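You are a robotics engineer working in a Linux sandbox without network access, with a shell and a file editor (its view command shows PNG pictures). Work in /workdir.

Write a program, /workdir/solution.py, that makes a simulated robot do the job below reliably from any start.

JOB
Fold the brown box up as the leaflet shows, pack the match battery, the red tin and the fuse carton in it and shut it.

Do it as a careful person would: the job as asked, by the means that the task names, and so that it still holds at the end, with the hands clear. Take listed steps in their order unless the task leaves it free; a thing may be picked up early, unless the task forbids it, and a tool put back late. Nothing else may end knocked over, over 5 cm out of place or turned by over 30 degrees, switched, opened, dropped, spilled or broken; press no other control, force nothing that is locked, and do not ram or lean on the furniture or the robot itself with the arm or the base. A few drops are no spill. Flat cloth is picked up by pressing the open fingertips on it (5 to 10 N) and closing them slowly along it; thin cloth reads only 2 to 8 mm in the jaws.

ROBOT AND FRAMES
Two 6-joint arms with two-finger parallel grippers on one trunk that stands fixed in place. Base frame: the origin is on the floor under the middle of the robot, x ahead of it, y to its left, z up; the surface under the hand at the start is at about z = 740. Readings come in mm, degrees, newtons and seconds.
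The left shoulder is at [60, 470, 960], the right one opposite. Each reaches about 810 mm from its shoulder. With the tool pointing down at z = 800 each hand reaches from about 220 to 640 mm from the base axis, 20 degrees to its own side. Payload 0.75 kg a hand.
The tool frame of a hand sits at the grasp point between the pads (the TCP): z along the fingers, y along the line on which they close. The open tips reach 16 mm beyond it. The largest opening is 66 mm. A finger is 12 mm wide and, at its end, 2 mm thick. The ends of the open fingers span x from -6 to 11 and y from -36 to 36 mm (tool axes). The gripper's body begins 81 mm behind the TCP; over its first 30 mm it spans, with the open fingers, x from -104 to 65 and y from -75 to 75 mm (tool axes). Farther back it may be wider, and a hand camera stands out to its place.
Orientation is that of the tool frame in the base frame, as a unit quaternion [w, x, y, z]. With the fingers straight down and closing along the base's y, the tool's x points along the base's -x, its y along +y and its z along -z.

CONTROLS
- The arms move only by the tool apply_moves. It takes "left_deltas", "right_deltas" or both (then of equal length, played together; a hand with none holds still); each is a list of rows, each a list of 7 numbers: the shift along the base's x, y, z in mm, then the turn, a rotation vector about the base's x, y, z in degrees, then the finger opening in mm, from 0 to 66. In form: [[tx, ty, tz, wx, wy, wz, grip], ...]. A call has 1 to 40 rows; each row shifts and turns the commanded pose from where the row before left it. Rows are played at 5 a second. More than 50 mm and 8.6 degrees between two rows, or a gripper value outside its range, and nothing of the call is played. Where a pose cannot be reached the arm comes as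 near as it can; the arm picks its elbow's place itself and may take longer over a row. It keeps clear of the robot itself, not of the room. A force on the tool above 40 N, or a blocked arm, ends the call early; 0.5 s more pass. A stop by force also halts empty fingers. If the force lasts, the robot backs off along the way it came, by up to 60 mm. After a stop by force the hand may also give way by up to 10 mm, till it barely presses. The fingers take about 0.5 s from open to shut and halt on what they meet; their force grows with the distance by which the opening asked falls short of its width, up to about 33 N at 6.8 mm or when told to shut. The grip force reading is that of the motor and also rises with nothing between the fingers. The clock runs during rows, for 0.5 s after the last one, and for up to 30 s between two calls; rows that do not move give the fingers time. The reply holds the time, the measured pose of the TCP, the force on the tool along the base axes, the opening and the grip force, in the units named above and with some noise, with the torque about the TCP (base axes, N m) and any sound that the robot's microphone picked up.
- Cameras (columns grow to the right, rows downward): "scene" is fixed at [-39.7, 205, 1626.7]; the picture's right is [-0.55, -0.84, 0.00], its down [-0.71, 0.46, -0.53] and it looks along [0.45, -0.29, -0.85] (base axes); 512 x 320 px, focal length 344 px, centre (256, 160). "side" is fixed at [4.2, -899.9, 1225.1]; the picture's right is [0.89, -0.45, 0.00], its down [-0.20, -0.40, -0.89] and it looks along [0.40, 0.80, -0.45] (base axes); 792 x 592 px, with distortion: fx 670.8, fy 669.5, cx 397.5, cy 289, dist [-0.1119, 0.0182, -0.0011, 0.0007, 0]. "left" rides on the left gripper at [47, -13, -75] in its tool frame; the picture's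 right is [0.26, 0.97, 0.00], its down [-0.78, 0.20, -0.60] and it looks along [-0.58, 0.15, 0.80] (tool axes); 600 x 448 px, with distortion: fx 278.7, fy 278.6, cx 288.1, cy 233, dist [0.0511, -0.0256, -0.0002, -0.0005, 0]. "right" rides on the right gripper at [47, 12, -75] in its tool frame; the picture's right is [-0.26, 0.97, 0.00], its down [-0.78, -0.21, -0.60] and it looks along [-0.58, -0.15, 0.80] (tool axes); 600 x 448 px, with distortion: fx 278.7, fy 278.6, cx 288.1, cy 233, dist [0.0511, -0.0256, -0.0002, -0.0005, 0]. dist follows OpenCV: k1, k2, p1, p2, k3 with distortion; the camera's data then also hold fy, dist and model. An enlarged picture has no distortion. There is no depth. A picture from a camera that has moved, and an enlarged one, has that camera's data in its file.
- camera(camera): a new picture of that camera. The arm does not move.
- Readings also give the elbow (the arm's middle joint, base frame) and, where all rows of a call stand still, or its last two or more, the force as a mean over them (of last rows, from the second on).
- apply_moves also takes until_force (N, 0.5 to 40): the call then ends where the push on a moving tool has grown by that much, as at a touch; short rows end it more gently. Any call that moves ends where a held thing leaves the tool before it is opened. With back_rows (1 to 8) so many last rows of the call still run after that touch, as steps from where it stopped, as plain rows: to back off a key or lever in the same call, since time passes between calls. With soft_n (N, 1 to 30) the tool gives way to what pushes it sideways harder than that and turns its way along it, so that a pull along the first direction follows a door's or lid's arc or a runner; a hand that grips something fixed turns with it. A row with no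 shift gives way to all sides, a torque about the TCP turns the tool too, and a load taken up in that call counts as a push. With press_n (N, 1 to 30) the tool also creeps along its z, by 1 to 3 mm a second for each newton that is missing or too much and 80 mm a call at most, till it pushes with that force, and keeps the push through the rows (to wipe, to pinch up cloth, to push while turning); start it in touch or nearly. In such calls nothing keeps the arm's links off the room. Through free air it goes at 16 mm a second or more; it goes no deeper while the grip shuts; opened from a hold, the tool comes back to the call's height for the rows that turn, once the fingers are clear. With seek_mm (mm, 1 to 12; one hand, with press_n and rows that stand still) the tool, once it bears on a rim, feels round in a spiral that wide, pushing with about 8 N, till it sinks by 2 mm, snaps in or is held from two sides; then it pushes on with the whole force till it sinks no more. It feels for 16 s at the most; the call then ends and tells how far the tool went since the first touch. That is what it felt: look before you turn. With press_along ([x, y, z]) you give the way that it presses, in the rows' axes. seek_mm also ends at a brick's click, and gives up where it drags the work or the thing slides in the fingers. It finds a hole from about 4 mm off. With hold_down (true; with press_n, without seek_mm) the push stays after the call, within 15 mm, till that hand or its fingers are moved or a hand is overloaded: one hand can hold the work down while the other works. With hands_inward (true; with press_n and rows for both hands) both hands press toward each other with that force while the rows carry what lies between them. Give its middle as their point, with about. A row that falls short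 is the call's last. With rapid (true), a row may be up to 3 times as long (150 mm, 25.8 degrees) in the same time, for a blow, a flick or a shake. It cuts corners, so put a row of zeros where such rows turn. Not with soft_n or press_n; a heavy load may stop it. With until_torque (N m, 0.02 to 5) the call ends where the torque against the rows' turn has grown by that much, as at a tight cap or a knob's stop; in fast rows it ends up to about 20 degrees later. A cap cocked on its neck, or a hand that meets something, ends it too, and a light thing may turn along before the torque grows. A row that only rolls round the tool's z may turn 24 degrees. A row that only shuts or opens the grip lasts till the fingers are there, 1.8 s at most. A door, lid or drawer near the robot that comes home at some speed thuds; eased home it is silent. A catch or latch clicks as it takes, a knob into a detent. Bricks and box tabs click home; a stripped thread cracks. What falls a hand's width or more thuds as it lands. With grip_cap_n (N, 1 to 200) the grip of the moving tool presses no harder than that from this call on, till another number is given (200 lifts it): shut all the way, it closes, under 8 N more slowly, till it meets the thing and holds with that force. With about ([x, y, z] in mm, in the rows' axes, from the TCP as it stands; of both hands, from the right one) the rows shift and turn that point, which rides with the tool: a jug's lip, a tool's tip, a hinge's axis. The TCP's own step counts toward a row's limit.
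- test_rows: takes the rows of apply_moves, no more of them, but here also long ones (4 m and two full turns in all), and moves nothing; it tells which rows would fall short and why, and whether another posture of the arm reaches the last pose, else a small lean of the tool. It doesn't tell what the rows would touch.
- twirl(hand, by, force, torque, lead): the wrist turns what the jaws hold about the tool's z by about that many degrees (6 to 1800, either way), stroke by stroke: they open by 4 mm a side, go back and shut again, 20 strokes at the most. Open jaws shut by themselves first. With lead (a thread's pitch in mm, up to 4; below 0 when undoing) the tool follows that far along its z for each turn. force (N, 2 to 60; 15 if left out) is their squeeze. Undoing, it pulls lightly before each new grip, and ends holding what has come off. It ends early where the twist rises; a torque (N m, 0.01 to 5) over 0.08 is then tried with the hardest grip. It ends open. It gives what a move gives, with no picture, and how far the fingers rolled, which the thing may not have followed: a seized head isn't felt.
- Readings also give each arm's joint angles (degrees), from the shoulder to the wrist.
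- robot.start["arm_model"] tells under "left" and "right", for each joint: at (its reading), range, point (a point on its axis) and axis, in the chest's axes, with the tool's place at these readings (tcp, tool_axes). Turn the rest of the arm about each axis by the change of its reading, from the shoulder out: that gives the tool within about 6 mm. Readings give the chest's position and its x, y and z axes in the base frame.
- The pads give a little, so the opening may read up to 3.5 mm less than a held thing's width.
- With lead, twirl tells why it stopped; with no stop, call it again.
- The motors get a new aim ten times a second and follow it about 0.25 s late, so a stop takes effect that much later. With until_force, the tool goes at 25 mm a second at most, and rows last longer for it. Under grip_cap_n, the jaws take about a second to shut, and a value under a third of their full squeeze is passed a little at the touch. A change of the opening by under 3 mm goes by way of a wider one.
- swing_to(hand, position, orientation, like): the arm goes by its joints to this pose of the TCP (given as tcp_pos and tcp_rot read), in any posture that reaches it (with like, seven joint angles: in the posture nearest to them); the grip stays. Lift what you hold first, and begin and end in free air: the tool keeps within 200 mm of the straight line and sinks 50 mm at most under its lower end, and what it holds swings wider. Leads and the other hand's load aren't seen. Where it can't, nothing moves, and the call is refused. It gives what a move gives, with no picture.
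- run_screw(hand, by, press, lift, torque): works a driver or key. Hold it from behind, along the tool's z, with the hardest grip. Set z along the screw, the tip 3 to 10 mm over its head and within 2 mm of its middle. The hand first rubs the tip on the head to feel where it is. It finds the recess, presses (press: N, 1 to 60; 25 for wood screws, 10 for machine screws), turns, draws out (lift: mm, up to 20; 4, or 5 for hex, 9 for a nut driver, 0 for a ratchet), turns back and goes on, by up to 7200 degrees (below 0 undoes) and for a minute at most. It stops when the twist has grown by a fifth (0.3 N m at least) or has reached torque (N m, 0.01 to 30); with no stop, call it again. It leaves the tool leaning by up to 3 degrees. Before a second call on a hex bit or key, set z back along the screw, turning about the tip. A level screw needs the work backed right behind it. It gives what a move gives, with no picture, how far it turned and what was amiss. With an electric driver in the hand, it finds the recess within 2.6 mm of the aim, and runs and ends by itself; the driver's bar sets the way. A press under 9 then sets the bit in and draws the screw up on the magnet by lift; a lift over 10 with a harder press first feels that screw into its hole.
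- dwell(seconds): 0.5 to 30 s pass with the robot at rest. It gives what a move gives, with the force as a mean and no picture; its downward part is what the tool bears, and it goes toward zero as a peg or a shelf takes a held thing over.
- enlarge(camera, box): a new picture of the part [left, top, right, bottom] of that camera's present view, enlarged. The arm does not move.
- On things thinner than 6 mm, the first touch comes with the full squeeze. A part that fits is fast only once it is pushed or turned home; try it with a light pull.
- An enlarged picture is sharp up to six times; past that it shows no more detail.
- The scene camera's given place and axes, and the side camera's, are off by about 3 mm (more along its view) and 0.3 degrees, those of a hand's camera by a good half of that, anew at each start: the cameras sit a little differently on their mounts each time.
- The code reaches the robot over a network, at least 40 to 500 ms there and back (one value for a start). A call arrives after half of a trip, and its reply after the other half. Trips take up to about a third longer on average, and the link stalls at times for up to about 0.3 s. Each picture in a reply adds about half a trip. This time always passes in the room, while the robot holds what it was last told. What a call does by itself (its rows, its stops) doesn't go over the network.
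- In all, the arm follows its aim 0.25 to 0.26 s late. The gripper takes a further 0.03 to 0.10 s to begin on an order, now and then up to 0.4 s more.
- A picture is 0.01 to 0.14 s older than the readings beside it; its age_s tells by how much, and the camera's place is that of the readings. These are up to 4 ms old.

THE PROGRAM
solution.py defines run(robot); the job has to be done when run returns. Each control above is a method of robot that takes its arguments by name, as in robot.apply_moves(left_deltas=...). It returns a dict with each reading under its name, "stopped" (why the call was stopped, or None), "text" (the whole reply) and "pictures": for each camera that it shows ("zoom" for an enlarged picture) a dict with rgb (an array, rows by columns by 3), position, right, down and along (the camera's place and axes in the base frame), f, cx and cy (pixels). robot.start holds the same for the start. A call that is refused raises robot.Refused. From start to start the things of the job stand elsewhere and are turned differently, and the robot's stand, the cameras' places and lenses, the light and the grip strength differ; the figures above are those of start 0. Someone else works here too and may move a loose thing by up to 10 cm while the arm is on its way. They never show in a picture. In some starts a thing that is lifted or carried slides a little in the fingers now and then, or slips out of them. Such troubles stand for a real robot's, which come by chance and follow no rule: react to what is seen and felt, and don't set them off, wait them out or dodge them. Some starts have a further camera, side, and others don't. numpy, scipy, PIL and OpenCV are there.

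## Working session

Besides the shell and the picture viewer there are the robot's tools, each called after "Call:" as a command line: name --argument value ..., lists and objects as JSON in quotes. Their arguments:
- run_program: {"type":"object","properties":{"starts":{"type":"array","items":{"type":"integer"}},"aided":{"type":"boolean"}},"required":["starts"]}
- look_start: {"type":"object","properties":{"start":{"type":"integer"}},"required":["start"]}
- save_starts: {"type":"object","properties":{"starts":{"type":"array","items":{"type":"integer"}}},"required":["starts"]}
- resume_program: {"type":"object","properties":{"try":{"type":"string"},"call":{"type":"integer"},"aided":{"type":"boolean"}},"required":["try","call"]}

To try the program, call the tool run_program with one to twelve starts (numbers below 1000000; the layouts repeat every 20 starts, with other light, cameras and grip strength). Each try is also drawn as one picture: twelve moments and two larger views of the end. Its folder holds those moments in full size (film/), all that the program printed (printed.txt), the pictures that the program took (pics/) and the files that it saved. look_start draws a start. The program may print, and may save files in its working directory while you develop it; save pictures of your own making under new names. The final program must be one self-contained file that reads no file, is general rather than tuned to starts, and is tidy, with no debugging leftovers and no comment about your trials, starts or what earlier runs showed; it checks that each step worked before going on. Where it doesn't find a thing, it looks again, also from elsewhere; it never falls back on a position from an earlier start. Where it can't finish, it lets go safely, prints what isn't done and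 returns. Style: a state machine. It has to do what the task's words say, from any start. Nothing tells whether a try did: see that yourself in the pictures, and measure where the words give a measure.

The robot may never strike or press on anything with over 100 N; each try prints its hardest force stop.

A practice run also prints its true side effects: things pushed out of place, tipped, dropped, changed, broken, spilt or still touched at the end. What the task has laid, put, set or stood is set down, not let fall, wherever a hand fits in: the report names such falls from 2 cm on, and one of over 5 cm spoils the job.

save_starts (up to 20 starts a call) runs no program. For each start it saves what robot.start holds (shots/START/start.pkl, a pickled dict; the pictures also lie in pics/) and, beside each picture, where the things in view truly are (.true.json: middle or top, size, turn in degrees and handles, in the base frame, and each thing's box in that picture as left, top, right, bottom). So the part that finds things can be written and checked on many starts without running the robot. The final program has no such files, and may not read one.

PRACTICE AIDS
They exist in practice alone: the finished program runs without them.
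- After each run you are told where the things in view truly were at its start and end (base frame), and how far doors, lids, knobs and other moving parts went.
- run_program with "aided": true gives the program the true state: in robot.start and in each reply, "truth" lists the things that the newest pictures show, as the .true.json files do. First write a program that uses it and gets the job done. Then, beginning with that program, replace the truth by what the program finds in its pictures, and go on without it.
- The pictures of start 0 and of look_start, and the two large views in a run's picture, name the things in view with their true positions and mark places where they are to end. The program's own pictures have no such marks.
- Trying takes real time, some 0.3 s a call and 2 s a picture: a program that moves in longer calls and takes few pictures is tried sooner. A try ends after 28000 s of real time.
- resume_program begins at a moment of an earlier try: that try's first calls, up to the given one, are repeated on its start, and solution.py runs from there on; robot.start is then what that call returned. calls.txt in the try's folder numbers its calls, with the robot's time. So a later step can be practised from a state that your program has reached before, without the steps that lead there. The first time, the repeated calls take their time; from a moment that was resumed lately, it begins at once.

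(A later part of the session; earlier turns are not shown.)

```bash
cd /workdir; cat src/g_job.py src/z_dev.py mk.sh d.sh
```

```text
# ---------------------------------------------------------------- the job

class State(Enum):
    FIND = "find the blank"
    MAKE_ROOM = "make room for folding"
    FAR_SIDE = "raise the far side wall"
    NEAR_SIDE = "raise the near side wall"
    EARS = "turn the four ears in"
    CREASE_INNER = "crease the inner wall"
    FRONT = "roll the front wall over and lock it"
    FAR_WING = "raise the far wing"
    NEAR_WING = "raise the near wing"
    FLAP = "raise the flap"
    PACK = "pack the battery, the tin and the carton"
    SHUT = "shut the lid"
    DONE = "done"


MOST_TRIES = {State.MAKE_ROOM: 12, State.PACK: 16}
USUAL_TRIES = 6

# Where the box must stand (x, y, yaw) for the hands to reach what they work on.
FAR_STATION, NEAR_STATION, EAR_STATION = (335, -200, 0), (408, -230, 0), (375, -230, 0)
FRONT_STATION, LID_STATION = (368, 0, -5), (370, 40, 8)
WORK_ZONE = (560, 215)       # the box and the hands need the table short of this x and y
PARKING = [vec(x, 268, TABLE) for x in range(270, 531, 10)]
RESTING = {"left": vec(290, 340, TABLE + 190), "right": vec(290, -480, TABLE + 190)}
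EARS = ("near back ear", "far back ear", "far front ear", "near front ear")

# To learn a hand's errors: where on the blank it looks, from which side, how far off and how high,
# and how the picture is turned.
LEARNING_VIEWS = [(-70, 0, 40, 380, 0), (60, 70, 140, 300, 55), (-200, 70, 120, 240, 80),
                  (-70, 0, 240, 280, -80), (-200, -70, 140, 300, -50), (100, -70, 120, 230, -20),
                  (-70, 180, 60, 330, 30)]


class Job:
    """Each state is the method of its name, and returns the state that comes next."""

    def __init__(self, robot):
        self.link = Link(robot)
        self.left, self.right = self.link.left, self.link.right
        self.sight = Sight(self.link)
        self.box = Box(vec(370, -130, TABLE), 0)
        self.seen_by = []         # the hands that have seen the box since it was last touched
        self.loose = []           # the panels that were worked on since then
        self.locked = False
        self.items = [Item("match battery", (96, 34, 19), "plain", (0, -38)),
                      Item("red tin", (50, 50, 22), "red", (-42, 22)),
                      Item("fuse carton", (62, 42, 21), "yellow", (38, 22))]

    def run(self, state=State.FIND):
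        tries, reason = Counter(), ""
        while state is not State.DONE and tries[state] < MOST_TRIES.get(state, USUAL_TRIES):
            tries[state] += 1
            if checkpoint(self, state): return  #D
            try:
                state = getattr(self, state.name.lower())()
            except (Trouble, self.link.robot.Refused) as trouble:
                say("TROUBLE", trouble)  #D
                reason = f" ({trouble})"
                self.seen_by = []
                with suppress(Trouble):
                    self.let_go()
        with suppress(Trouble):
            self.let_go()
            self.rest(self.left)
            self.rest(self.right)
        if state is State.DONE:
            print("The box is folded, packed and shut.")
        else:
            left = list(State)[list(State).index(state):-1]
            print(f"Not done{reason}: " + "; ".join(step.value for step in left))

    # ------------------------------------------------------------ what the states share

    def let_go(self):
        for hand in (self.left, self.right):
            if hand.at()[2] < self.link.clear_height - 30 or hand.squeeze > 4:
                hand.let_go(min(OPEN, hand.gap + 22))
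                hand.rise(self.link.clear_height)

    def rest(self, hand):
        spot = RESTING[hand.name]
        if norm(hand.at() - spot) > 60:
            hand.travel(spot, hand.easiest(spot, upright(-X)), OPEN)

    def other(self, hand):
        return self.left if hand is self.right else self.right

    def touched(self, *panels, **angles):
        """The box has been handled: it may have shifted, and these panels have moved."""
        self.box = self.box.bent(**angles)
        self.seen_by, self.loose = [], list(dict.fromkeys([*self.loose, *panels, *angles]))

    def survey(self, hand, name, attempt):
        """Two pictures of the box, from either side of a panel's crease."""
        box, panel = self.box, PANELS[name]
        middle, pivot = box.at(0, -70), box.at(*panel.pivot)
        out = about_z(40 * attempt) @ box.way(*panel.outward)
        eyes = [(middle - 80 * out + 370 * Z, middle), (pivot + 50 * out + 340 * Z, (middle + pivot) / 2)]
        self.rest(self.other(hand))
        return [self.sight.view_from(hand, eye, target, box.way(0, 1)) for eye, target in eyes]

    def look(self, hands, name):
        """Find out how the box stands now, unless these hands have seen that."""
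        if all(hand in self.seen_by for hand in hands):
            return
        for attempt in range(3):
            views = [view for hand in hands for view in self.survey(hand, name, attempt)]
            if attempt:
                _, self.box = search(self.box, views + self.sight.fixed_views(), 300, range(-90, 91, 6), 8)
            _, box = search(self.box, views, 130, range(-24, 25, 3), 4)
            box = self.sight.fit(box, views, self.loose)
            keep(self, views, box)  #D
            if box:
                self.box, self.seen_by, self.loose = box, list(hands), []
                self.link.clear_height = np.concatenate(box.corners())[:, 2].max(initial=TABLE + 55) + 30
                return
        raise Trouble("the box is not to be seen")

    def confirmer(self, hand, thing):
        return lambda: self.sight.confirm(hand, thing)

    def slide(self, there):
        """Move the box by a side wall that stands, or else by pressing on it."""
        hand, box = self.right, self.box
        self.rest(self.left)
        for name in self.walls:
            for along in (0, 40, -40):
                crease = Crease(hand, box, name, along)
                goal = crease.hauled(box, there, 18, 15 if name == "far side" else 0)
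                if all(point[0] > 250 and hand.reaches(point + up * Z, turn, 6) for up in (0, 60)
                       for point, turn in ((crease.line, crease.straight), (goal.point, goal.turn))):
                    held = crease.pinch(box.angle[name], 18, self.confirmer(hand, box))
                    self.touched(name)
                    if held:
                        self.box = there
                        hand.move(goal, step=16, swing=3)
                        note('hauled', hand)  #D
                        hand.settle(goal.point, goal.turn, within=4)
                        note('hauled', hand)  #D
                    crease.leave()
                    return
        for v in (-30, 30, -110, -200):
            spot, shift = box.at(0, v, CARD), there.centre - box.centre
            turn = hand.easiest(spot, upright(box.way(1, 0)))
            if hand.reaches(spot, turn, 6) and hand.reaches(spot + shift, turn, 6):
                press_on(hand, spot, turn, 30, 16, self.confirmer(hand, box))
                self.box = box.moved(there.centre, box.yaw)
                self.touched()
                drag(hand, shift, 16)
                return
        raise Trouble("the box lies out of reach")

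    @property
    def walls(self):
        """The side walls that stand."""
        return [name for name in ("near side", "far side") if self.box.angle[name] > 55]

    def bring(self, station, name, hands):
        """Have the box stand at a station, seen by these hands. The flat blank keeps its turn."""
        self.look(self.seen_by or hands, name)
        for slack in (1, 1.5, 2):
            x, y, yaw = station
            there = (self.box.moved((x, y), yaw) if self.walls
                     else self.box.moved((x, np.clip(self.box.centre[1], y - 100, y)), self.box.yaw))
            if norm(self.box.centre - there.centre) < 10 * slack and abs(self.box.yaw - there.yaw) < 5 * slack:
                self.look(hands, name)
                return
            self.look([self.right], name)
            self.slide(there)
            self.look(hands, name)
        raise Trouble("the box does not slide")

    def stand(self, name, station, enough, hold=None, squash=None, along=0):
        """Fold a panel up until it keeps at least the angle `enough`. Tells whether it does."""
        self.look(self.seen_by or [self.right], name)
        if self.box.angle[name] < enough:
            self.bring(station, name, [self.right])
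            rest, crease = self.box.angle[name], Crease(self.right, self.box, name, along)
            crease.land(rest, self.confirmer(self.right, self.box))
            self.touched(name)
            if (rest >= LYING or crease.break_in()) and crease.stand_up(rest < LYING):
                self.touched(**{name: enough + 6})
                if hold:
                    crease.overbend(47, hold)
                if squash:
                    crease.squash(squash)
            crease.leave()
            self.look([self.right], name)
        return self.box.angle[name] >= enough

    def scan_items(self, items, attempt):
        """Look for items over the whole table."""
        self.rest(self.right)
        across = about_z(25 * attempt) @ Y
        views = [self.sight.view_from(self.left, vec(x, y, TABLE + 370), vec(x + 50, y - 30, TABLE), across)
                 for x, y in ((270, 200 - 100 * attempt), (460, 200 - 100 * attempt))]
        views += self.sight.fixed_views()
        for item in items:
            item.centre = vec(430, 130, TABLE)
            score, found = search(item, views, 330, [0] if item.round else range(0, 180, 15), 4)
            item.centre, item.yaw = found.centre, found.yaw
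            say("scan", item.name, "%.2f" % score, item.centre, item.yaw)  #D

    def spot(self, item, view, radius):
        """Tells whether a view shows an item within a radius of where it was, and notes its place."""
        _, found = search(item, [view], radius, [0] if item.round else range(0, 180, 10), 3)
        found.centre[2] = TABLE + CARD * self.inside(found, 0)
        score, found = search(found, [view], 12, [0] if item.round else range(-8, 9, 2), 1)
        item_note(self, found, score, view)  #D
        if score > .5:
            item.centre, item.yaw = found.centre, wrap(found.yaw, 180)
        return score > .5

    def locate(self, item):
        for attempt in range(4):
            if attempt or item.centre is None:
                self.scan_items([item], max(0, attempt - 1))
            self.rest(self.right)
            eye = item.centre + vec(-30, 0, 260)
            if self.spot(item, self.sight.view_from(self.left, eye, item.centre, Y), 130):
                return
        raise Trouble(f"the {item.name} is not to be seen")

    def inside(self, item, margin):
        """Whether an item lies on the box's floor, by a margin clear of its walls."""
        return bool(np.all(abs(self.box.local(item.footprint)[:, :2]) < vec(101.5, 83) - margin))

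    def others(self, item):
        return [other for other in self.items if other is not item and other.centre is not None]

    def move_item(self, item, turn, spot, yaw, lift):
        if not pick_up(self.left, item, turn, self.confirmer(self.left, item)):
            raise Trouble(f"the {item.name} was missed")
        if carry(self.left, item, turn, spot, yaw, lift):
            item.centre, item.yaw = spot, yaw
        else:
            item.centre = vec(*self.left.at()[:2], TABLE)
            self.locate(item)

    def park(self, item):
        """Put an item aside, well within reach; one that lies too far to be gripped is drawn nearer."""
        hand, others = self.left, self.others(item)
        turn = grasp(hand, item, others, (0, 8, 16))
        if turn is not None:
            spot = max(PARKING, key=lambda spot: min(clearance(spot, others), 220) - norm(spot - item.centre) / 20)
            self.move_item(item, turn, spot, 0, 34)
            return
        top, home = item.centre + item.size[2] * Z, unit((hand.shoulder - item.centre) * [1, 1, 0])
        turn = hand.leaned_to_reach([top, top + 30 * Z], upright(home))
        shift = home * max(30, norm((hand.shoulder - item.centre)[:2]) - 550)
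        press_on(hand, top + 4 * Z, turn, 16, 12, self.confirmer(hand, item))
        item.centre = item.centre + shift
        drag(hand, shift, 12)

    # ------------------------------------------------------------ the states

    def find(self):
        """Find the blank, and learn each hand's errors from several pictures of it."""
        self.sight.forget()
        views = self.sight.fixed_views() + [self.sight.picture(hand) for hand in (self.left, self.right)]
        _, box = search(Box(vec(370, -130, TABLE), 0), views, 320, range(-180, 180, 4), 7)
        views = []
        for hand in (self.left, self.right):
            self.rest(self.other(hand))
            for v, side, distance, height, spin in LEARNING_VIEWS:
                target = box.at(0, v)
                back = about_z(side) @ unit((hand.shoulder - target) * [1, 1, 0])
                views.append(self.sight.view_from(hand, target + distance * back + height * Z, target,
                                                  about_z(spin) @ box.way(0, 1)))
        found = self.sight.fit(box, views, reaches=(50, 40, 30, 20, 12, 8, 5, 5))
        keep(self, views, found, box)  #D
        if not found:
            raise Trouble("the blank is not to be seen")
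        self.box, self.seen_by = found, [self.left, self.right]
        return State.MAKE_ROOM

    def make_room(self):
        if any(item.centre is None for item in self.items):
            self.bring(FAR_STATION, "far side", [self.right])
            self.scan_items(self.items, 0)
        for item in sorted(self.items, key=lambda item: norm(item.centre - self.left.shoulder)):
            if np.any(np.all(item.footprint[:, :2] < WORK_ZONE, 1)):
                self.locate(item)
                self.park(item)
                return State.MAKE_ROOM
        return State.FAR_SIDE

    def far_side(self):
        done = self.stand("far side", FAR_STATION, 74, hold=.5, squash=163)
        return State.NEAR_SIDE if done else State.FAR_SIDE

    def near_side(self):
        done = self.stand("near side", NEAR_STATION, 74, hold=.5, squash=163)
        return State.EARS if done else State.NEAR_SIDE

    def ears(self):
        self.bring(EAR_STATION, "front", [self.right, self.left])
        ears = [name for name in EARS if self.box.angle[name] < 70]
        if not ears:
            return State.CREASE_INNER
        self.sight.confirm(self.left, self.box)
        pin(self.left, self.box.at(0, 184, CARD), self.box.way(0, -1), 42, OPEN)
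        self.touched()
        for name in ears:
            self.box.angle[name] = twist_ear(self.right, self.box, name)
        self.left.let_go()
        done = all(self.box.angle[name] >= 70 for name in EARS)
        return State.CREASE_INNER if done else State.EARS

    def crease_inner(self):
        done = self.stand("inner", EAR_STATION, 33)
        return State.FRONT if done else State.CREASE_INNER

    def front(self):
        self.bring(FRONT_STATION, "front", [self.left, self.right])
        roll = Roll(self.link, self.box)
        self.sight.confirm(self.right, self.box)
        pin(self.right, self.box.at(0, -35, CARD), self.box.way(0, 1), 30, 18)
        self.touched(front=50, top=30, inner=75)
        roll.push_up()
        rolled = roll.roll_over()
        self.right.let_go()
        self.right.rise(TABLE + 90)
        if rolled and roll.lock():
            self.box, self.loose = self.box.bent(front=90, top=80, inner=100), ["front"]
        self.left.let_go(20, 2)
        self.left.let_go(40, 0)
        self.left.rise(TABLE + 110)
        self.look([self.right], "front")
        return State.FAR_WING if self.box.angle["front"] > 78 else State.FRONT

    def far_wing(self):
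        done = self.stand("far wing", FRONT_STATION, 80, hold=.5, squash=163)
        return State.NEAR_WING if done else State.FAR_WING

    def near_wing(self):
        done = self.stand("near wing", LID_STATION, 80, hold=.5, squash=163)
        return State.FLAP if done else State.NEAR_WING

    def flap(self):
        done = self.stand("flap", LID_STATION, 58, hold=.5)
        return State.PACK if done else State.FLAP

    def pack(self):
        self.bring(LID_STATION, "base", [self.left])
        for item in self.items:
            if not self.inside(item, 6):
                self.locate(item)
                turn = grasp(self.left, item, self.others(item), (0, 8))
                if turn is None:
                    self.park(item)
                elif not self.inside(item, 6):
                    self.move_item(item, turn, self.box.at(*item.berth, CARD), self.box.yaw, 64)
                return State.PACK
        view = self.sight.view_from(self.left, self.box.at(-20, 20, 300), self.box.centre, self.box.way(1, 0))
        for item in self.items:
            if not self.spot(item, view, 90):
                self.locate(item)
        self.touched()
        return State.SHUT if all(self.inside(item, 6) for item in self.items) else State.PACK

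    def shut(self):
        self.look([self.left, self.right], "flap")
        lid = Lid(self.link, self.box)
        if not lid.hold_box():
            raise Trouble("the side wall was missed")
        self.touched("back", "lid")
        lid.lift()
        lid.raise_from_behind()
        lid.push_back_wall()
        lid.fold_over()
        lid.release_box()
        lid.tuck()
        lid.withdraw()
        self.touched(back=88, lid=91, flap=88)
        self.look([self.left], "base")
        return State.DONE


def run(robot):
    Job(robot).run()

import pickle, os, json, sys
np.set_printoptions(precision=1, suppress=True, linewidth=220)
TRUE={'left side':'far side','right side':'near side','left front ear':'far front ear','right front ear':'near front ear','left back ear':'far back ear','right back ear':'near back ear','front wall':'front','wall top':'top','inner wall':'inner','back wall':'back','lid':'lid','left lid wing':'far wing','right lid wing':'near wing','lid flap':'flap'}
OUT=open('dbg.txt','w'); TRACE=open('trace.pkl','wb'); DEV={'n':0,'ang':{},'job':None,'k':0,'last':{}}
def say(*a): print(*a,file=OUT,flush=True)
class Spy:
    def __init__(s,robot): s.r=robot; s.start=robot.start; s.Refused=robot.Refused; s.take(robot.start)
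    def take(s,r):
        if 'clock' in r: DEV['clock']=r['clock']
        for t in r.get('truth',[]):
            if t['name'][10:] in TRUE: DEV['ang'][TRUE[t['name'][10:]]]=t['now']
            else: DEV[t['name']]=t
    def __getattr__(s,k):
        def f(**kw):
            r=getattr(s.r,k)(**kw); DEV['n']+=1; s.take(r)
            j=DEV['job']; TRACE.write(pickle.dumps((DEV['n'],k,kw,{a:b for a,b in r.items() if a not in('pictures','truth','text')},j and [(h.command,h.aim,h.lead,h.strain) for h in (j.left,j.right)]))); TRACE.flush()
            extra=[l for l in r['text'].split('\n') if not l.startswith(('left_','right_','chest','clock','left joints','right joints','stops so far','force stops'))]
            if extra and k=='apply_moves': say('   >>',DEV['n'],' | '.join(extra)[:240])
            return r
        return f
def short(n): return ''.join(w[0] for w in n.split()) if ' ' in n else n
def state(every=False):
    if 'brown box' not in DEV: return ''
    t=DEV['brown box']; a=DEV['ang']; ch={k:v for k,v in a.items() if abs(v-(0 if every else DEV['last'].get(k,0)))>1.5}; DEV['last'].update(ch)
    return ' '.join(f'{short(k)}:{v:.0f}' for k,v in ch.items())+f" | {t['centre'][0]:.0f} {t['centre'][1]:.0f} {t['yaw']%360-180:.0f}"+(f" tilt {t['tilt']}" if t['tilt'] else '')
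def note(tag,hand,tool=TIP):
    b=DEV['job'].box; say(DEV['n'],DEV.get('clock'),hand.name[0].upper(),tag,b.local(hand.at(tool)),'F',(hand.force@about_z(b.yaw)).round(),'g',hand.gap,hand.squeeze,state(),*(['load',hand.load()] if LOAD else []))
def crease_note(s,tag):
    h=s.hand; g=h.gap; M=np.array([s.out,s.axis,Z]); z=h.pose[1][:,2]; H=s.line
    say(DEV['n'],DEV.get('clock'),' ',tag,'in',(M@(h.at(s.inner(g))-H))[::2],'out',(M@(h.at(s.outer(g))-H))[::2],'phi %.0f'%atan2(z@s.out,-z[2]),'F',(M@h.force).round(),'g',g,h.squeeze,state())
Crease.note=crease_note
def slim(v): return dict(rgb=cv2.imencode('.png',v.rgb)[1],hand=v.hand and v.hand.name,**{k:getattr(v,k,None) for k in('focal','middle','distortion','place','axes','joints')})
def keep(job,views,box,guess=None):
    DEV['k']+=1; g=guess or job.box
    pickle.dump(dict(views=[slim(v) for v in views],box=box and vars(box),guess=vars(g),loose=job.loose,errors=[h.errors for h in job.sight.hands],doubt=job.sight.doubt,truth=(DEV.get('brown box'),dict(DEV['ang']))),open(f"look{DEV['k']:02d}.pkl",'wb'))
    say(DEV['n'],DEV.get('clock'),f"LOOK {DEV['k']}",'FAILED' if not box else ' '.join(f'{short(k)}:{v:.0f}' for k,v in box.angle.items() if v)+f' | {box.centre[0]:.1f} {box.centre[1]:.1f} {box.yaw:.1f}','  TRUE',state(True))
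    if guess: say('  L',job.left.errors,'\n  R',job.right.errors)
def item_note(job,it,score,view):
    t=DEV.get(it.name); DEV['k']+=1; pickle.dump(dict(views=[slim(view)],item=vars(it),errors=[h.errors for h in job.sight.hands]),open(f"item{DEV['k']:02d}.pkl",'wb'))
    say(DEV['n'],'SPOT',DEV['k'],it.name,'%.2f'%score,it.centre,'%.0f'%wrap(it.yaw,180),*(['TRUE',t['centre'],wrap(t['yaw']+90*('batt' in it.name),180),t.get('tilt')] if t else []))
def checkpoint(job,state):
    say('=====',DEV['n'],DEV.get('clock'),state.name)
    pickle.dump(dict(state=state.name,box=vars(job.box),seen=[h.name for h in job.seen_by],loose=job.loose,items=[vars(i) for i in job.items],errors=[h.errors for h in job.sight.hands],doubt=job.sight.doubt,clear=job.link.clear_height,mount=[(job.sight.mount[h].place,job.sight.mount[h].axes) for h in job.sight.hands],cams=list(job.link.robot.start['pictures'])),open(f"cp{DEV['n']+BASE:04d}.pkl",'wb'))
    DEV.setdefault('tries',Counter())[state.name]+=1
    return state.name==STOP or (CAP and DEV['tries'][state.name]>{'MAKE_ROOM':7,'PACK':8}.get(state.name,CAP))
BASE=0; LOAD=False; CAP=2; STOP=None; RESUME=None
def run(robot):
    global BASE
    spy=Spy(robot); state=State.FIND
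    if RESUME:
        BASE=RESUME[1]; C=pickle.load(open(f'/workdir/runs/{RESUME[0]}/cp{BASE:04d}.pkl','rb')); S=pickle.load(open(f"/workdir/runs/{RESUME[0]}/start.pkl",'rb'))
        r=spy.dwell(seconds=.5) if 'left_tcp_pos' not in robot.start else robot.start
        spy.start={**S,**{k:v for k,v in r.items() if k!='pictures'}}
    pickle.dump({k:v for k,v in spy.start.items()},open('start.pkl','wb'))
    job=DEV['job']=Job(spy)
    if RESUME:
        state=State[C['state']]; job.box=Box(**C['box']); job.seen_by=[getattr(job,n) for n in C['seen']]; job.loose=C['loose']
        for i,d in zip(job.items,C['items']): i.centre,i.yaw=d['centre'],d['yaw']
        job.left.errors,job.right.errors=C['errors']; job.sight.doubt=C['doubt']; job.link.clear_height=C['clear']
        for h,m in zip(job.sight.hands,C['mount']): job.sight.mount[h].place,job.sight.mount[h].axes=m
    job.run(state)
# usage: sh mk.sh [STOP] [run call]
cd /workdir/src; cat a_*.py b_*.py c_*.py d_*.py e_*.py f_*.py g_*.py z_dev.py > ../solution.py; cd ..
[ -n "$1" ] && echo "STOP='$1'" >> solution.py
[ -n "$2" ] && echo "RESUME=('$2',$3)" >> solution.py
python3 -m py_compile solution.py; python3 -m pyflakes solution.py 2>/dev/null | head
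# usage: sh d.sh [pattern of run dir] 
for d in $(ls -d runs/${1:-$(ls runs | tail -1 | cut -c1-3)}*); do echo "#### $d"; grep -v "agree\|^  [LR] \[" $d/dbg.txt | sed -n "/===.*${2:-}/,\$p" | cut -c1-${W:-170}; done
```

```bash
cd /workdir; cat src/f_pack.py src/b_blank.py
```

```text
# ---------------------------------------------------------------- packing

GRASP_HEIGHT = 4.0    # of the fingertips over an item's underside


def clearance(point, items):
    """How far a point lies from the nearest of some items, seen from above."""
    return min([-cv2.pointPolygonTest(np.float32(item.footprint[:, :2]), tuple(point[:2].tolist()), True)
                for item in items if item.centre is not None] + [np.inf])


def grasp(hand, item, others, pitches):
    """The most upright way, and of those the roomiest, to hold an item across its width."""
    away = atan2(*(item.centre - hand.shoulder)[1::-1])
    yaws = away + vec(0, 30, -30, 60, -60, 90) if item.round else [away + wrap(item.yaw - away, 180)]
    point = item.centre + GRASP_HEIGHT * Z

    def room(turn):
        return min(20, *[clearance(point + side * turn[:, 1], others) for side in (-36, 36)])

    for pitch in pitches:
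        turns = [hand.easiest(point, leaning(upright(level(yaw)), level(yaw), pitch)) for yaw in yaws]
        turns = [turn for turn in turns if all(hand.reaches(point + up * Z, turn) for up in (0, 70))]
        if turns:
            return max(turns, key=room)
    return None


def holds(hand):
    return 12 < hand.gap < 64 and hand.squeeze > 4


def pick_up(hand, item, turn, confirm):
    """Tells whether the item is in the hand."""
    point = item.centre + GRASP_HEIGHT * Z
    hand.travel(point + 60 * Z, turn, OPEN)
    confirm()
    hand.settle(point + 28 * Z, turn, within=2.5)
    hand.move(Goal(grip=item.size[1] + 20), Goal(point), step=12)
    note("around", hand)  #D
    hand.move(Goal(grip=0, rows=4), grip_cap_n=22)
    note("gripped", hand)  #D
    return holds(hand)


def carry(hand, item, turn, spot, yaw, lift):
    """Lift the held item, take it over a spot, turned as told or end for end, and set it down.

    Tells whether it stayed in the hand.
    """
    point = spot + GRASP_HEIGHT * Z
    spins = range(-90, 91, 15) if item.round else [yaw - item.yaw + half for half in (0, 180)]
    choices = [(abs(wrap(spin)), about_z(spin) @ turn) for spin in spins]
    choices = [choice for choice in choices if all(hand.reaches(point + up * Z, choice[1], 1) for up in (0, lift))]
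    if not choices:
        raise Trouble(f"the {item.name} cannot be set down there")
    turn = min(choices, key=lambda choice: choice[0])[1]
    hand.move(Goal(hand.at() + 30 * Z), step=20)
    if holds(hand):
        hand.move(Goal(vec(*hand.at()[:2], point[2] + lift)), Goal(point + lift * Z, turn), step=25)
    if holds(hand):
        hand.settle(point + 26 * Z, turn, within=3)
        hand.move(Goal(point + 4 * Z), Goal(point - Z), step=8)
    note("set", hand)  #D
    stayed = holds(hand)
    hand.bear(Goal(hand.at(), grip=min(OPEN, item.size[1] + 14), rows=3), grip_cap_n=FULL_GRIP)
    hand.rise(spot[2] + 80)
    return stayed


# ---------------------------------------------------------------- the lid

class Lid:
    """The right hand raises the lid from behind and braces it, the left one tucks the flap in."""

    def __init__(self, link, box):
        self.left, self.right, self.box = link.left, link.right, box
        self.ahead = box.way(0, 1)

    def bent(self, back, lid, flap=None):
        return self.box.bent(back=back, lid=lid, flap=flap or self.box.angle["flap"])

    def on_lid(self, back, lid, distance):
        return self.bent(back, lid).on("lid", 0, PANELS["lid"].pivot[1] - distance, 0)

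    def rolled(self, hand, roll):
        """Closing along the box's length, with the fingers pointing ahead by `roll`."""
        straight = hand.easiest(self.box.at(0, -60, 60), upright(self.box.way(1, 0)))
        return leaning(straight, self.ahead, roll)

    def finger(self, hand, gap, ahead):
        """The tip of the finger that is ahead (1) or behind (-1)."""
        return TIP + ahead * np.sign(self.rolled(hand, 0)[:, 1] @ self.ahead) * gap / 2 * Y

    def astride(self, hand, behind, ahead, **more):
        span = ahead - behind
        return Goal((ahead + behind) / 2, self.rolled(hand, atan2(span[2], span @ self.ahead)),
                    norm(span), **more)

    def hold_box(self):
        hand, spot = self.left, self.box.at(-101.5, 46, 43)
        turn = leaning(hand.easiest(spot, upright(self.ahead)), -self.ahead, 50)
        hand.travel(spot + 45 * Z, turn, 26)
        hand.settle(spot + 30 * Z, turn, within=2.5)
        hand.move(Goal(spot), Goal(grip=0, rows=3), step=12)
        note("held", hand)  #D
        return hand.pinches

    def release_box(self):
        hand = self.left
        hand.bear(Goal(hand.at(), grip=20, rows=3))
        hand.move(Goal(hand.at() + self.box.way(0, 10, 14)), Goal(hand.at() + self.box.way(0, 80, 50)))

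    def lift(self):
        """Raise the lid by its flap, far enough for it to stay off the table."""
        hand = self.right
        if not Crease(hand, self.box, "flap").pinch(self.box.angle["flap"], 18):
            raise Trouble("the flap was missed")

        def held(back, lid, flap):
            return Goal(self.bent(back, lid, flap).on("flap", 0, -301 - 19),
                        self.rolled(hand, 90 - back - lid - flap))

        arc = [held(8, 0, 82), held(20, 0, 72), held(33, 2, 64), held(45, 5, 60), held(56, 10, 58)]
        hand.move(*arc, step=20)
        note("lifted", hand)  #D
        hand.move(arc[3], arc[2], held(24, 0, 68), Goal(grip=36, rows=3), step=20)
        hand.move(Goal(hand.at() + 55 * Z - 15 * self.ahead))
        note("let go", hand)  #D

    def polar(self, angle, radius):
        """The fingertips at an angle about the back wall's crease."""
        return Goal(self.box.at(0, -86.5 - radius * cos(angle), radius * sin(angle)))

    def raise_from_behind(self):
        """Get under the lid and push it up."""
        hand, turn = self.right, self.rolled(self.right, 62)
        start = self.box.at(0, -330, 34)
        hand.move(Goal(self.box.at(0, -345, 150), grip=0), Goal(start + 30 * Z, turn), step=40, swing=8)
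        hand.settle(start, turn, within=3)
        note("behind", hand)  #D
        hand.move(*[self.polar(*spot) for spot in ((10, 192), (25, 188), (40, 184), (55, 180), (70, 172))],
                  step=15)
        note("raised", hand)  #D

    def push_back_wall(self):
        """Go down behind the raised lid and push the back wall upright."""
        hand = self.right
        hand.move(*[Goal(self.box.at(0, v, w)) for v, w in ((-160, 110), (-154, 60), (-146, 30))], step=15)
        note("low", hand)  #D
        hand.move(*[self.polar(angle, 60) for angle in (*range(32, 89, 8), 93)], step=5)
        note("back up", hand)  #D

    def braced(self, lid, distance, height, **more):
        return self.astride(self.right, self.bent(90, lid).on("back", 0, -86.5 - height, 0),
                            self.on_lid(90, lid, distance), **more)

    def fold_over(self):
        hand = self.right
        tip, flatter = hand.at(), self.rolled(hand, 44)
        hand.move(Goal(tip, flatter), Goal(tip, flatter, 32, tool=self.finger(hand, 32, 1), rows=3))
        note("open", hand)  #D
        for state in ((45, 22, 34), (54, 35, 33), (61, 44, 32)):
            hand.move(self.braced(*state, rows=4), persist=True)
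            note("fold", hand)  #D

    def tucking(self, lid, flap, farther=0):
        """`farther` makes up for the box giving way."""
        return self.astride(self.left, self.on_lid(90, lid, 143 - farther),
                            self.bent(90, lid, flap).on("flap", 0, -301 - 23, farther), rows=3)

    def pressing(self, lid, gap, **more):
        return Goal(self.on_lid(90, lid, 143), self.rolled(self.left, 0), gap,
                    tool=self.finger(self.left, gap, -1), **more)

    def tuck(self):
        hand, rest = self.left, self.box.angle["flap"]
        first = self.pressing(46, OPEN)
        hand.travel(first.point + 15 * Z, first.turn, OPEN, first.tool)
        hand.settle(first.point, first.turn, first.tool, within=2.5)
        for goal in (self.pressing(56, OPEN, rows=3), self.pressing(66, OPEN, rows=3), self.tucking(66, rest - 12),
                     self.tucking(65, 82), self.tucking(65, 103, 5), self.tucking(66, 103, 12), self.tucking(78, 103, 12), self.tucking(80, 100, 3),
                     self.pressing(80, 36, rows=5), self.pressing(90, 36, rows=4)):
            hand.move(goal, persist=True)
            note("tuck", hand); note("   R", self.right)  #D
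        hand.push(Goal(force=-15 * Z, rows=3))
        note("home", hand)  #D

    def withdraw(self):
        self.left.let_go(rise=5)
        self.left.rise(TABLE + 170)
        self.right.bear(Goal(self.right.at() + self.box.way(0, -8, 5), rows=2))
        self.right.move(Goal(self.right.at() + self.box.way(0, -90, 30)), Goal(self.box.at(0, -260, 170)))
        note("withdrawn", self.right)  #D

# ---------------------------------------------------------------- the blank
# Box frame: u across the box, v toward its front wall, w up from the table.

CARD = 3.0


def mirrored(outline):
    return [(-u, v) for u, v in outline[::-1]]


def symmetric(half):
    return half + mirrored(half)


@dataclass
class Panel:
    parent: str
    pivot: tuple      # a point of its crease on the flat blank
    outward: tuple    # the way that it extends from the crease
    outline: list

    @property
    def length(self):
        """From the pivot straight out to the edge."""
        points = np.array(self.outline) - self.pivot
        out, aside = points @ self.outward, points @ (-self.outward[1], self.outward[0])
        return max(np.interp(0, *zip(*sorted([(aside[i - 1], out[i - 1]), (aside[i], out[i])])))
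                   for i in range(len(out)) if aside[i - 1] * aside[i] < 0)


SIDE = [(101.5, -83), (152, -83), (152, 83), (101.5, 83)]
FRONT_EAR = [(104.5, 83), (150, 83), (150, 124), (140.3, 143.5), (104.5, 143.5)]
BACK_EAR = [(104.5, -83), (104.5, -141), (140.3, -141), (150, -121.5), (150, -83)]
WING = [(97, -295), (139.3, -277.5), (139.3, -190.5), (131, -174), (124, -162), (114, -151),
        (104, -144.5), (97, -143.5)]
PANELS = {
    "base": Panel(None, (0, 0), (0, 1), symmetric([(101.5, -86.5), (101.5, 86.5)])),
    "far side": Panel("base", (101.5, 0), (1, 0), SIDE),
    "near side": Panel("base", (-101.5, 0), (-1, 0), mirrored(SIDE)),
    "far front ear": Panel("far side", (127, 83), (0, 1), FRONT_EAR),
    "near front ear": Panel("near side", (-127, 83), (0, 1), mirrored(FRONT_EAR)),
    "far back ear": Panel("far side", (127, -83), (0, -1), BACK_EAR),
    "near back ear": Panel("near side", (-127, -83), (0, -1), mirrored(BACK_EAR)),
    "front": Panel("base", (0, 86.5), (0, 1), symmetric([(102.5, 86.5), (102.5, 137.5)])),
    "top": Panel("front", (0, 137.5), (0, 1), symmetric([(98.5, 137.5), (98.5, 144.4)])),
    "inner": Panel("top", (0, 144.4), (0, 1), symmetric(
        [(98.5, 144.4), (95.7, 194), (73.5, 194), (71.5, 197.3), (41, 197.3), (39, 194)])),
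    "back": Panel("base", (0, -86.5), (0, -1), symmetric([(101.5, -137.6), (101.5, -86.5)])),
    "lid": Panel("back", (0, -137.6), (0, -1), symmetric([(97, -301), (97, -137.6)])),
    "far wing": Panel("lid", (97, -232), (1, 0), WING),
    "near wing": Panel("lid", (-97, -232), (-1, 0), mirrored(WING)),
    "flap": Panel("lid", (0, -301), (0, -1), symmetric([(80, -344), (91.5, -301)])),
}


@dataclass
class Box:
    centre: np.ndarray    # the middle of the base's underside
    yaw: float
    angle: dict = field(default_factory=lambda: dict.fromkeys(PANELS, 0.0))

    def way(self, u, v, w=0):
        return about_z(self.yaw) @ vec(u, v, w)

    def at(self, u, v, w=0):
        return self.centre + self.way(u, v, w)

    def local(self, point):
        return (point - self.centre) @ about_z(self.yaw)

    def moved(self, centre, yaw):
        return Box(vec(*centre[:2], self.centre[2]), yaw, dict(self.angle))

    def frames(self):
        """For each panel the turn and shift that take the flat blank's points to their places."""
        frames = {"base": (about_z(self.yaw), self.centre)}
        for name, panel in PANELS.items():
            if panel.parent:
                turn, shift = frames[panel.parent]
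                pivot = vec(*panel.pivot, CARD / 2)
                fold = turn_by(self.angle[name] * vec(panel.outward[1], -panel.outward[0], 0))
                frames[name] = turn @ fold, shift + turn @ (pivot - fold @ pivot)
        return frames

    def on(self, name, u, v, w=CARD / 2):
        turn, shift = self.frames()[name]
        return shift + turn @ vec(u, v, w)

    def corners(self):
        """The corners of every panel."""
        return [shift + np.array([(u, v, CARD / 2) for u, v in PANELS[name].outline]) @ turn.T
                for name, (turn, shift) in self.frames().items()]

    def bent(self, **angles):
        return Box(self.centre, self.yaw, {**self.angle, **angles})

    @staticmethod
    def shades(view):
        """How much each pixel speaks for lying on the box, and for lying beside it."""
        return view.card - view.mat, view.mat - view.card


# ---------------------------------------------------------------- the things to pack

@dataclass
class Item:
    name: str
    size: tuple               # length, width and height
    colour: str
    berth: tuple              # its place in the box
    centre: np.ndarray = None  # the middle of its underside
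    yaw: float = 0.0           # the way that its length lies

    @property
    def round(self):
        return self.size[0] == self.size[1]

    def moved(self, centre, yaw):
        return replace(self, centre=vec(*centre[:2], self.centre[2]), yaw=yaw)

    @property
    def footprint(self):
        ring = ([level(angle) for angle in range(0, 360, 20)] if self.round
                else [X + Y, Y - X, -X - Y, X - Y])
        return self.centre + (np.array(ring) * self.size / 2) @ about_z(self.yaw).T

    def corners(self):
        """The corners of every face."""
        low = self.footprint
        high = low + self.size[2] * Z
        return [high] + [np.array([low[i - 1], low[i], high[i], high[i - 1]]) for i in range(len(low))]

    def shades(self, view):
        """How much each pixel speaks for lying on the item, and for lying beside it."""
        own = getattr(view, self.colour)
        labelled = own if self.colour == "plain" else 1.5 * own + .2 * view.plain
        ground = view.mat + view.card
        return labelled - ground - (view.red + view.yellow) * (1 - own), ground - own
```

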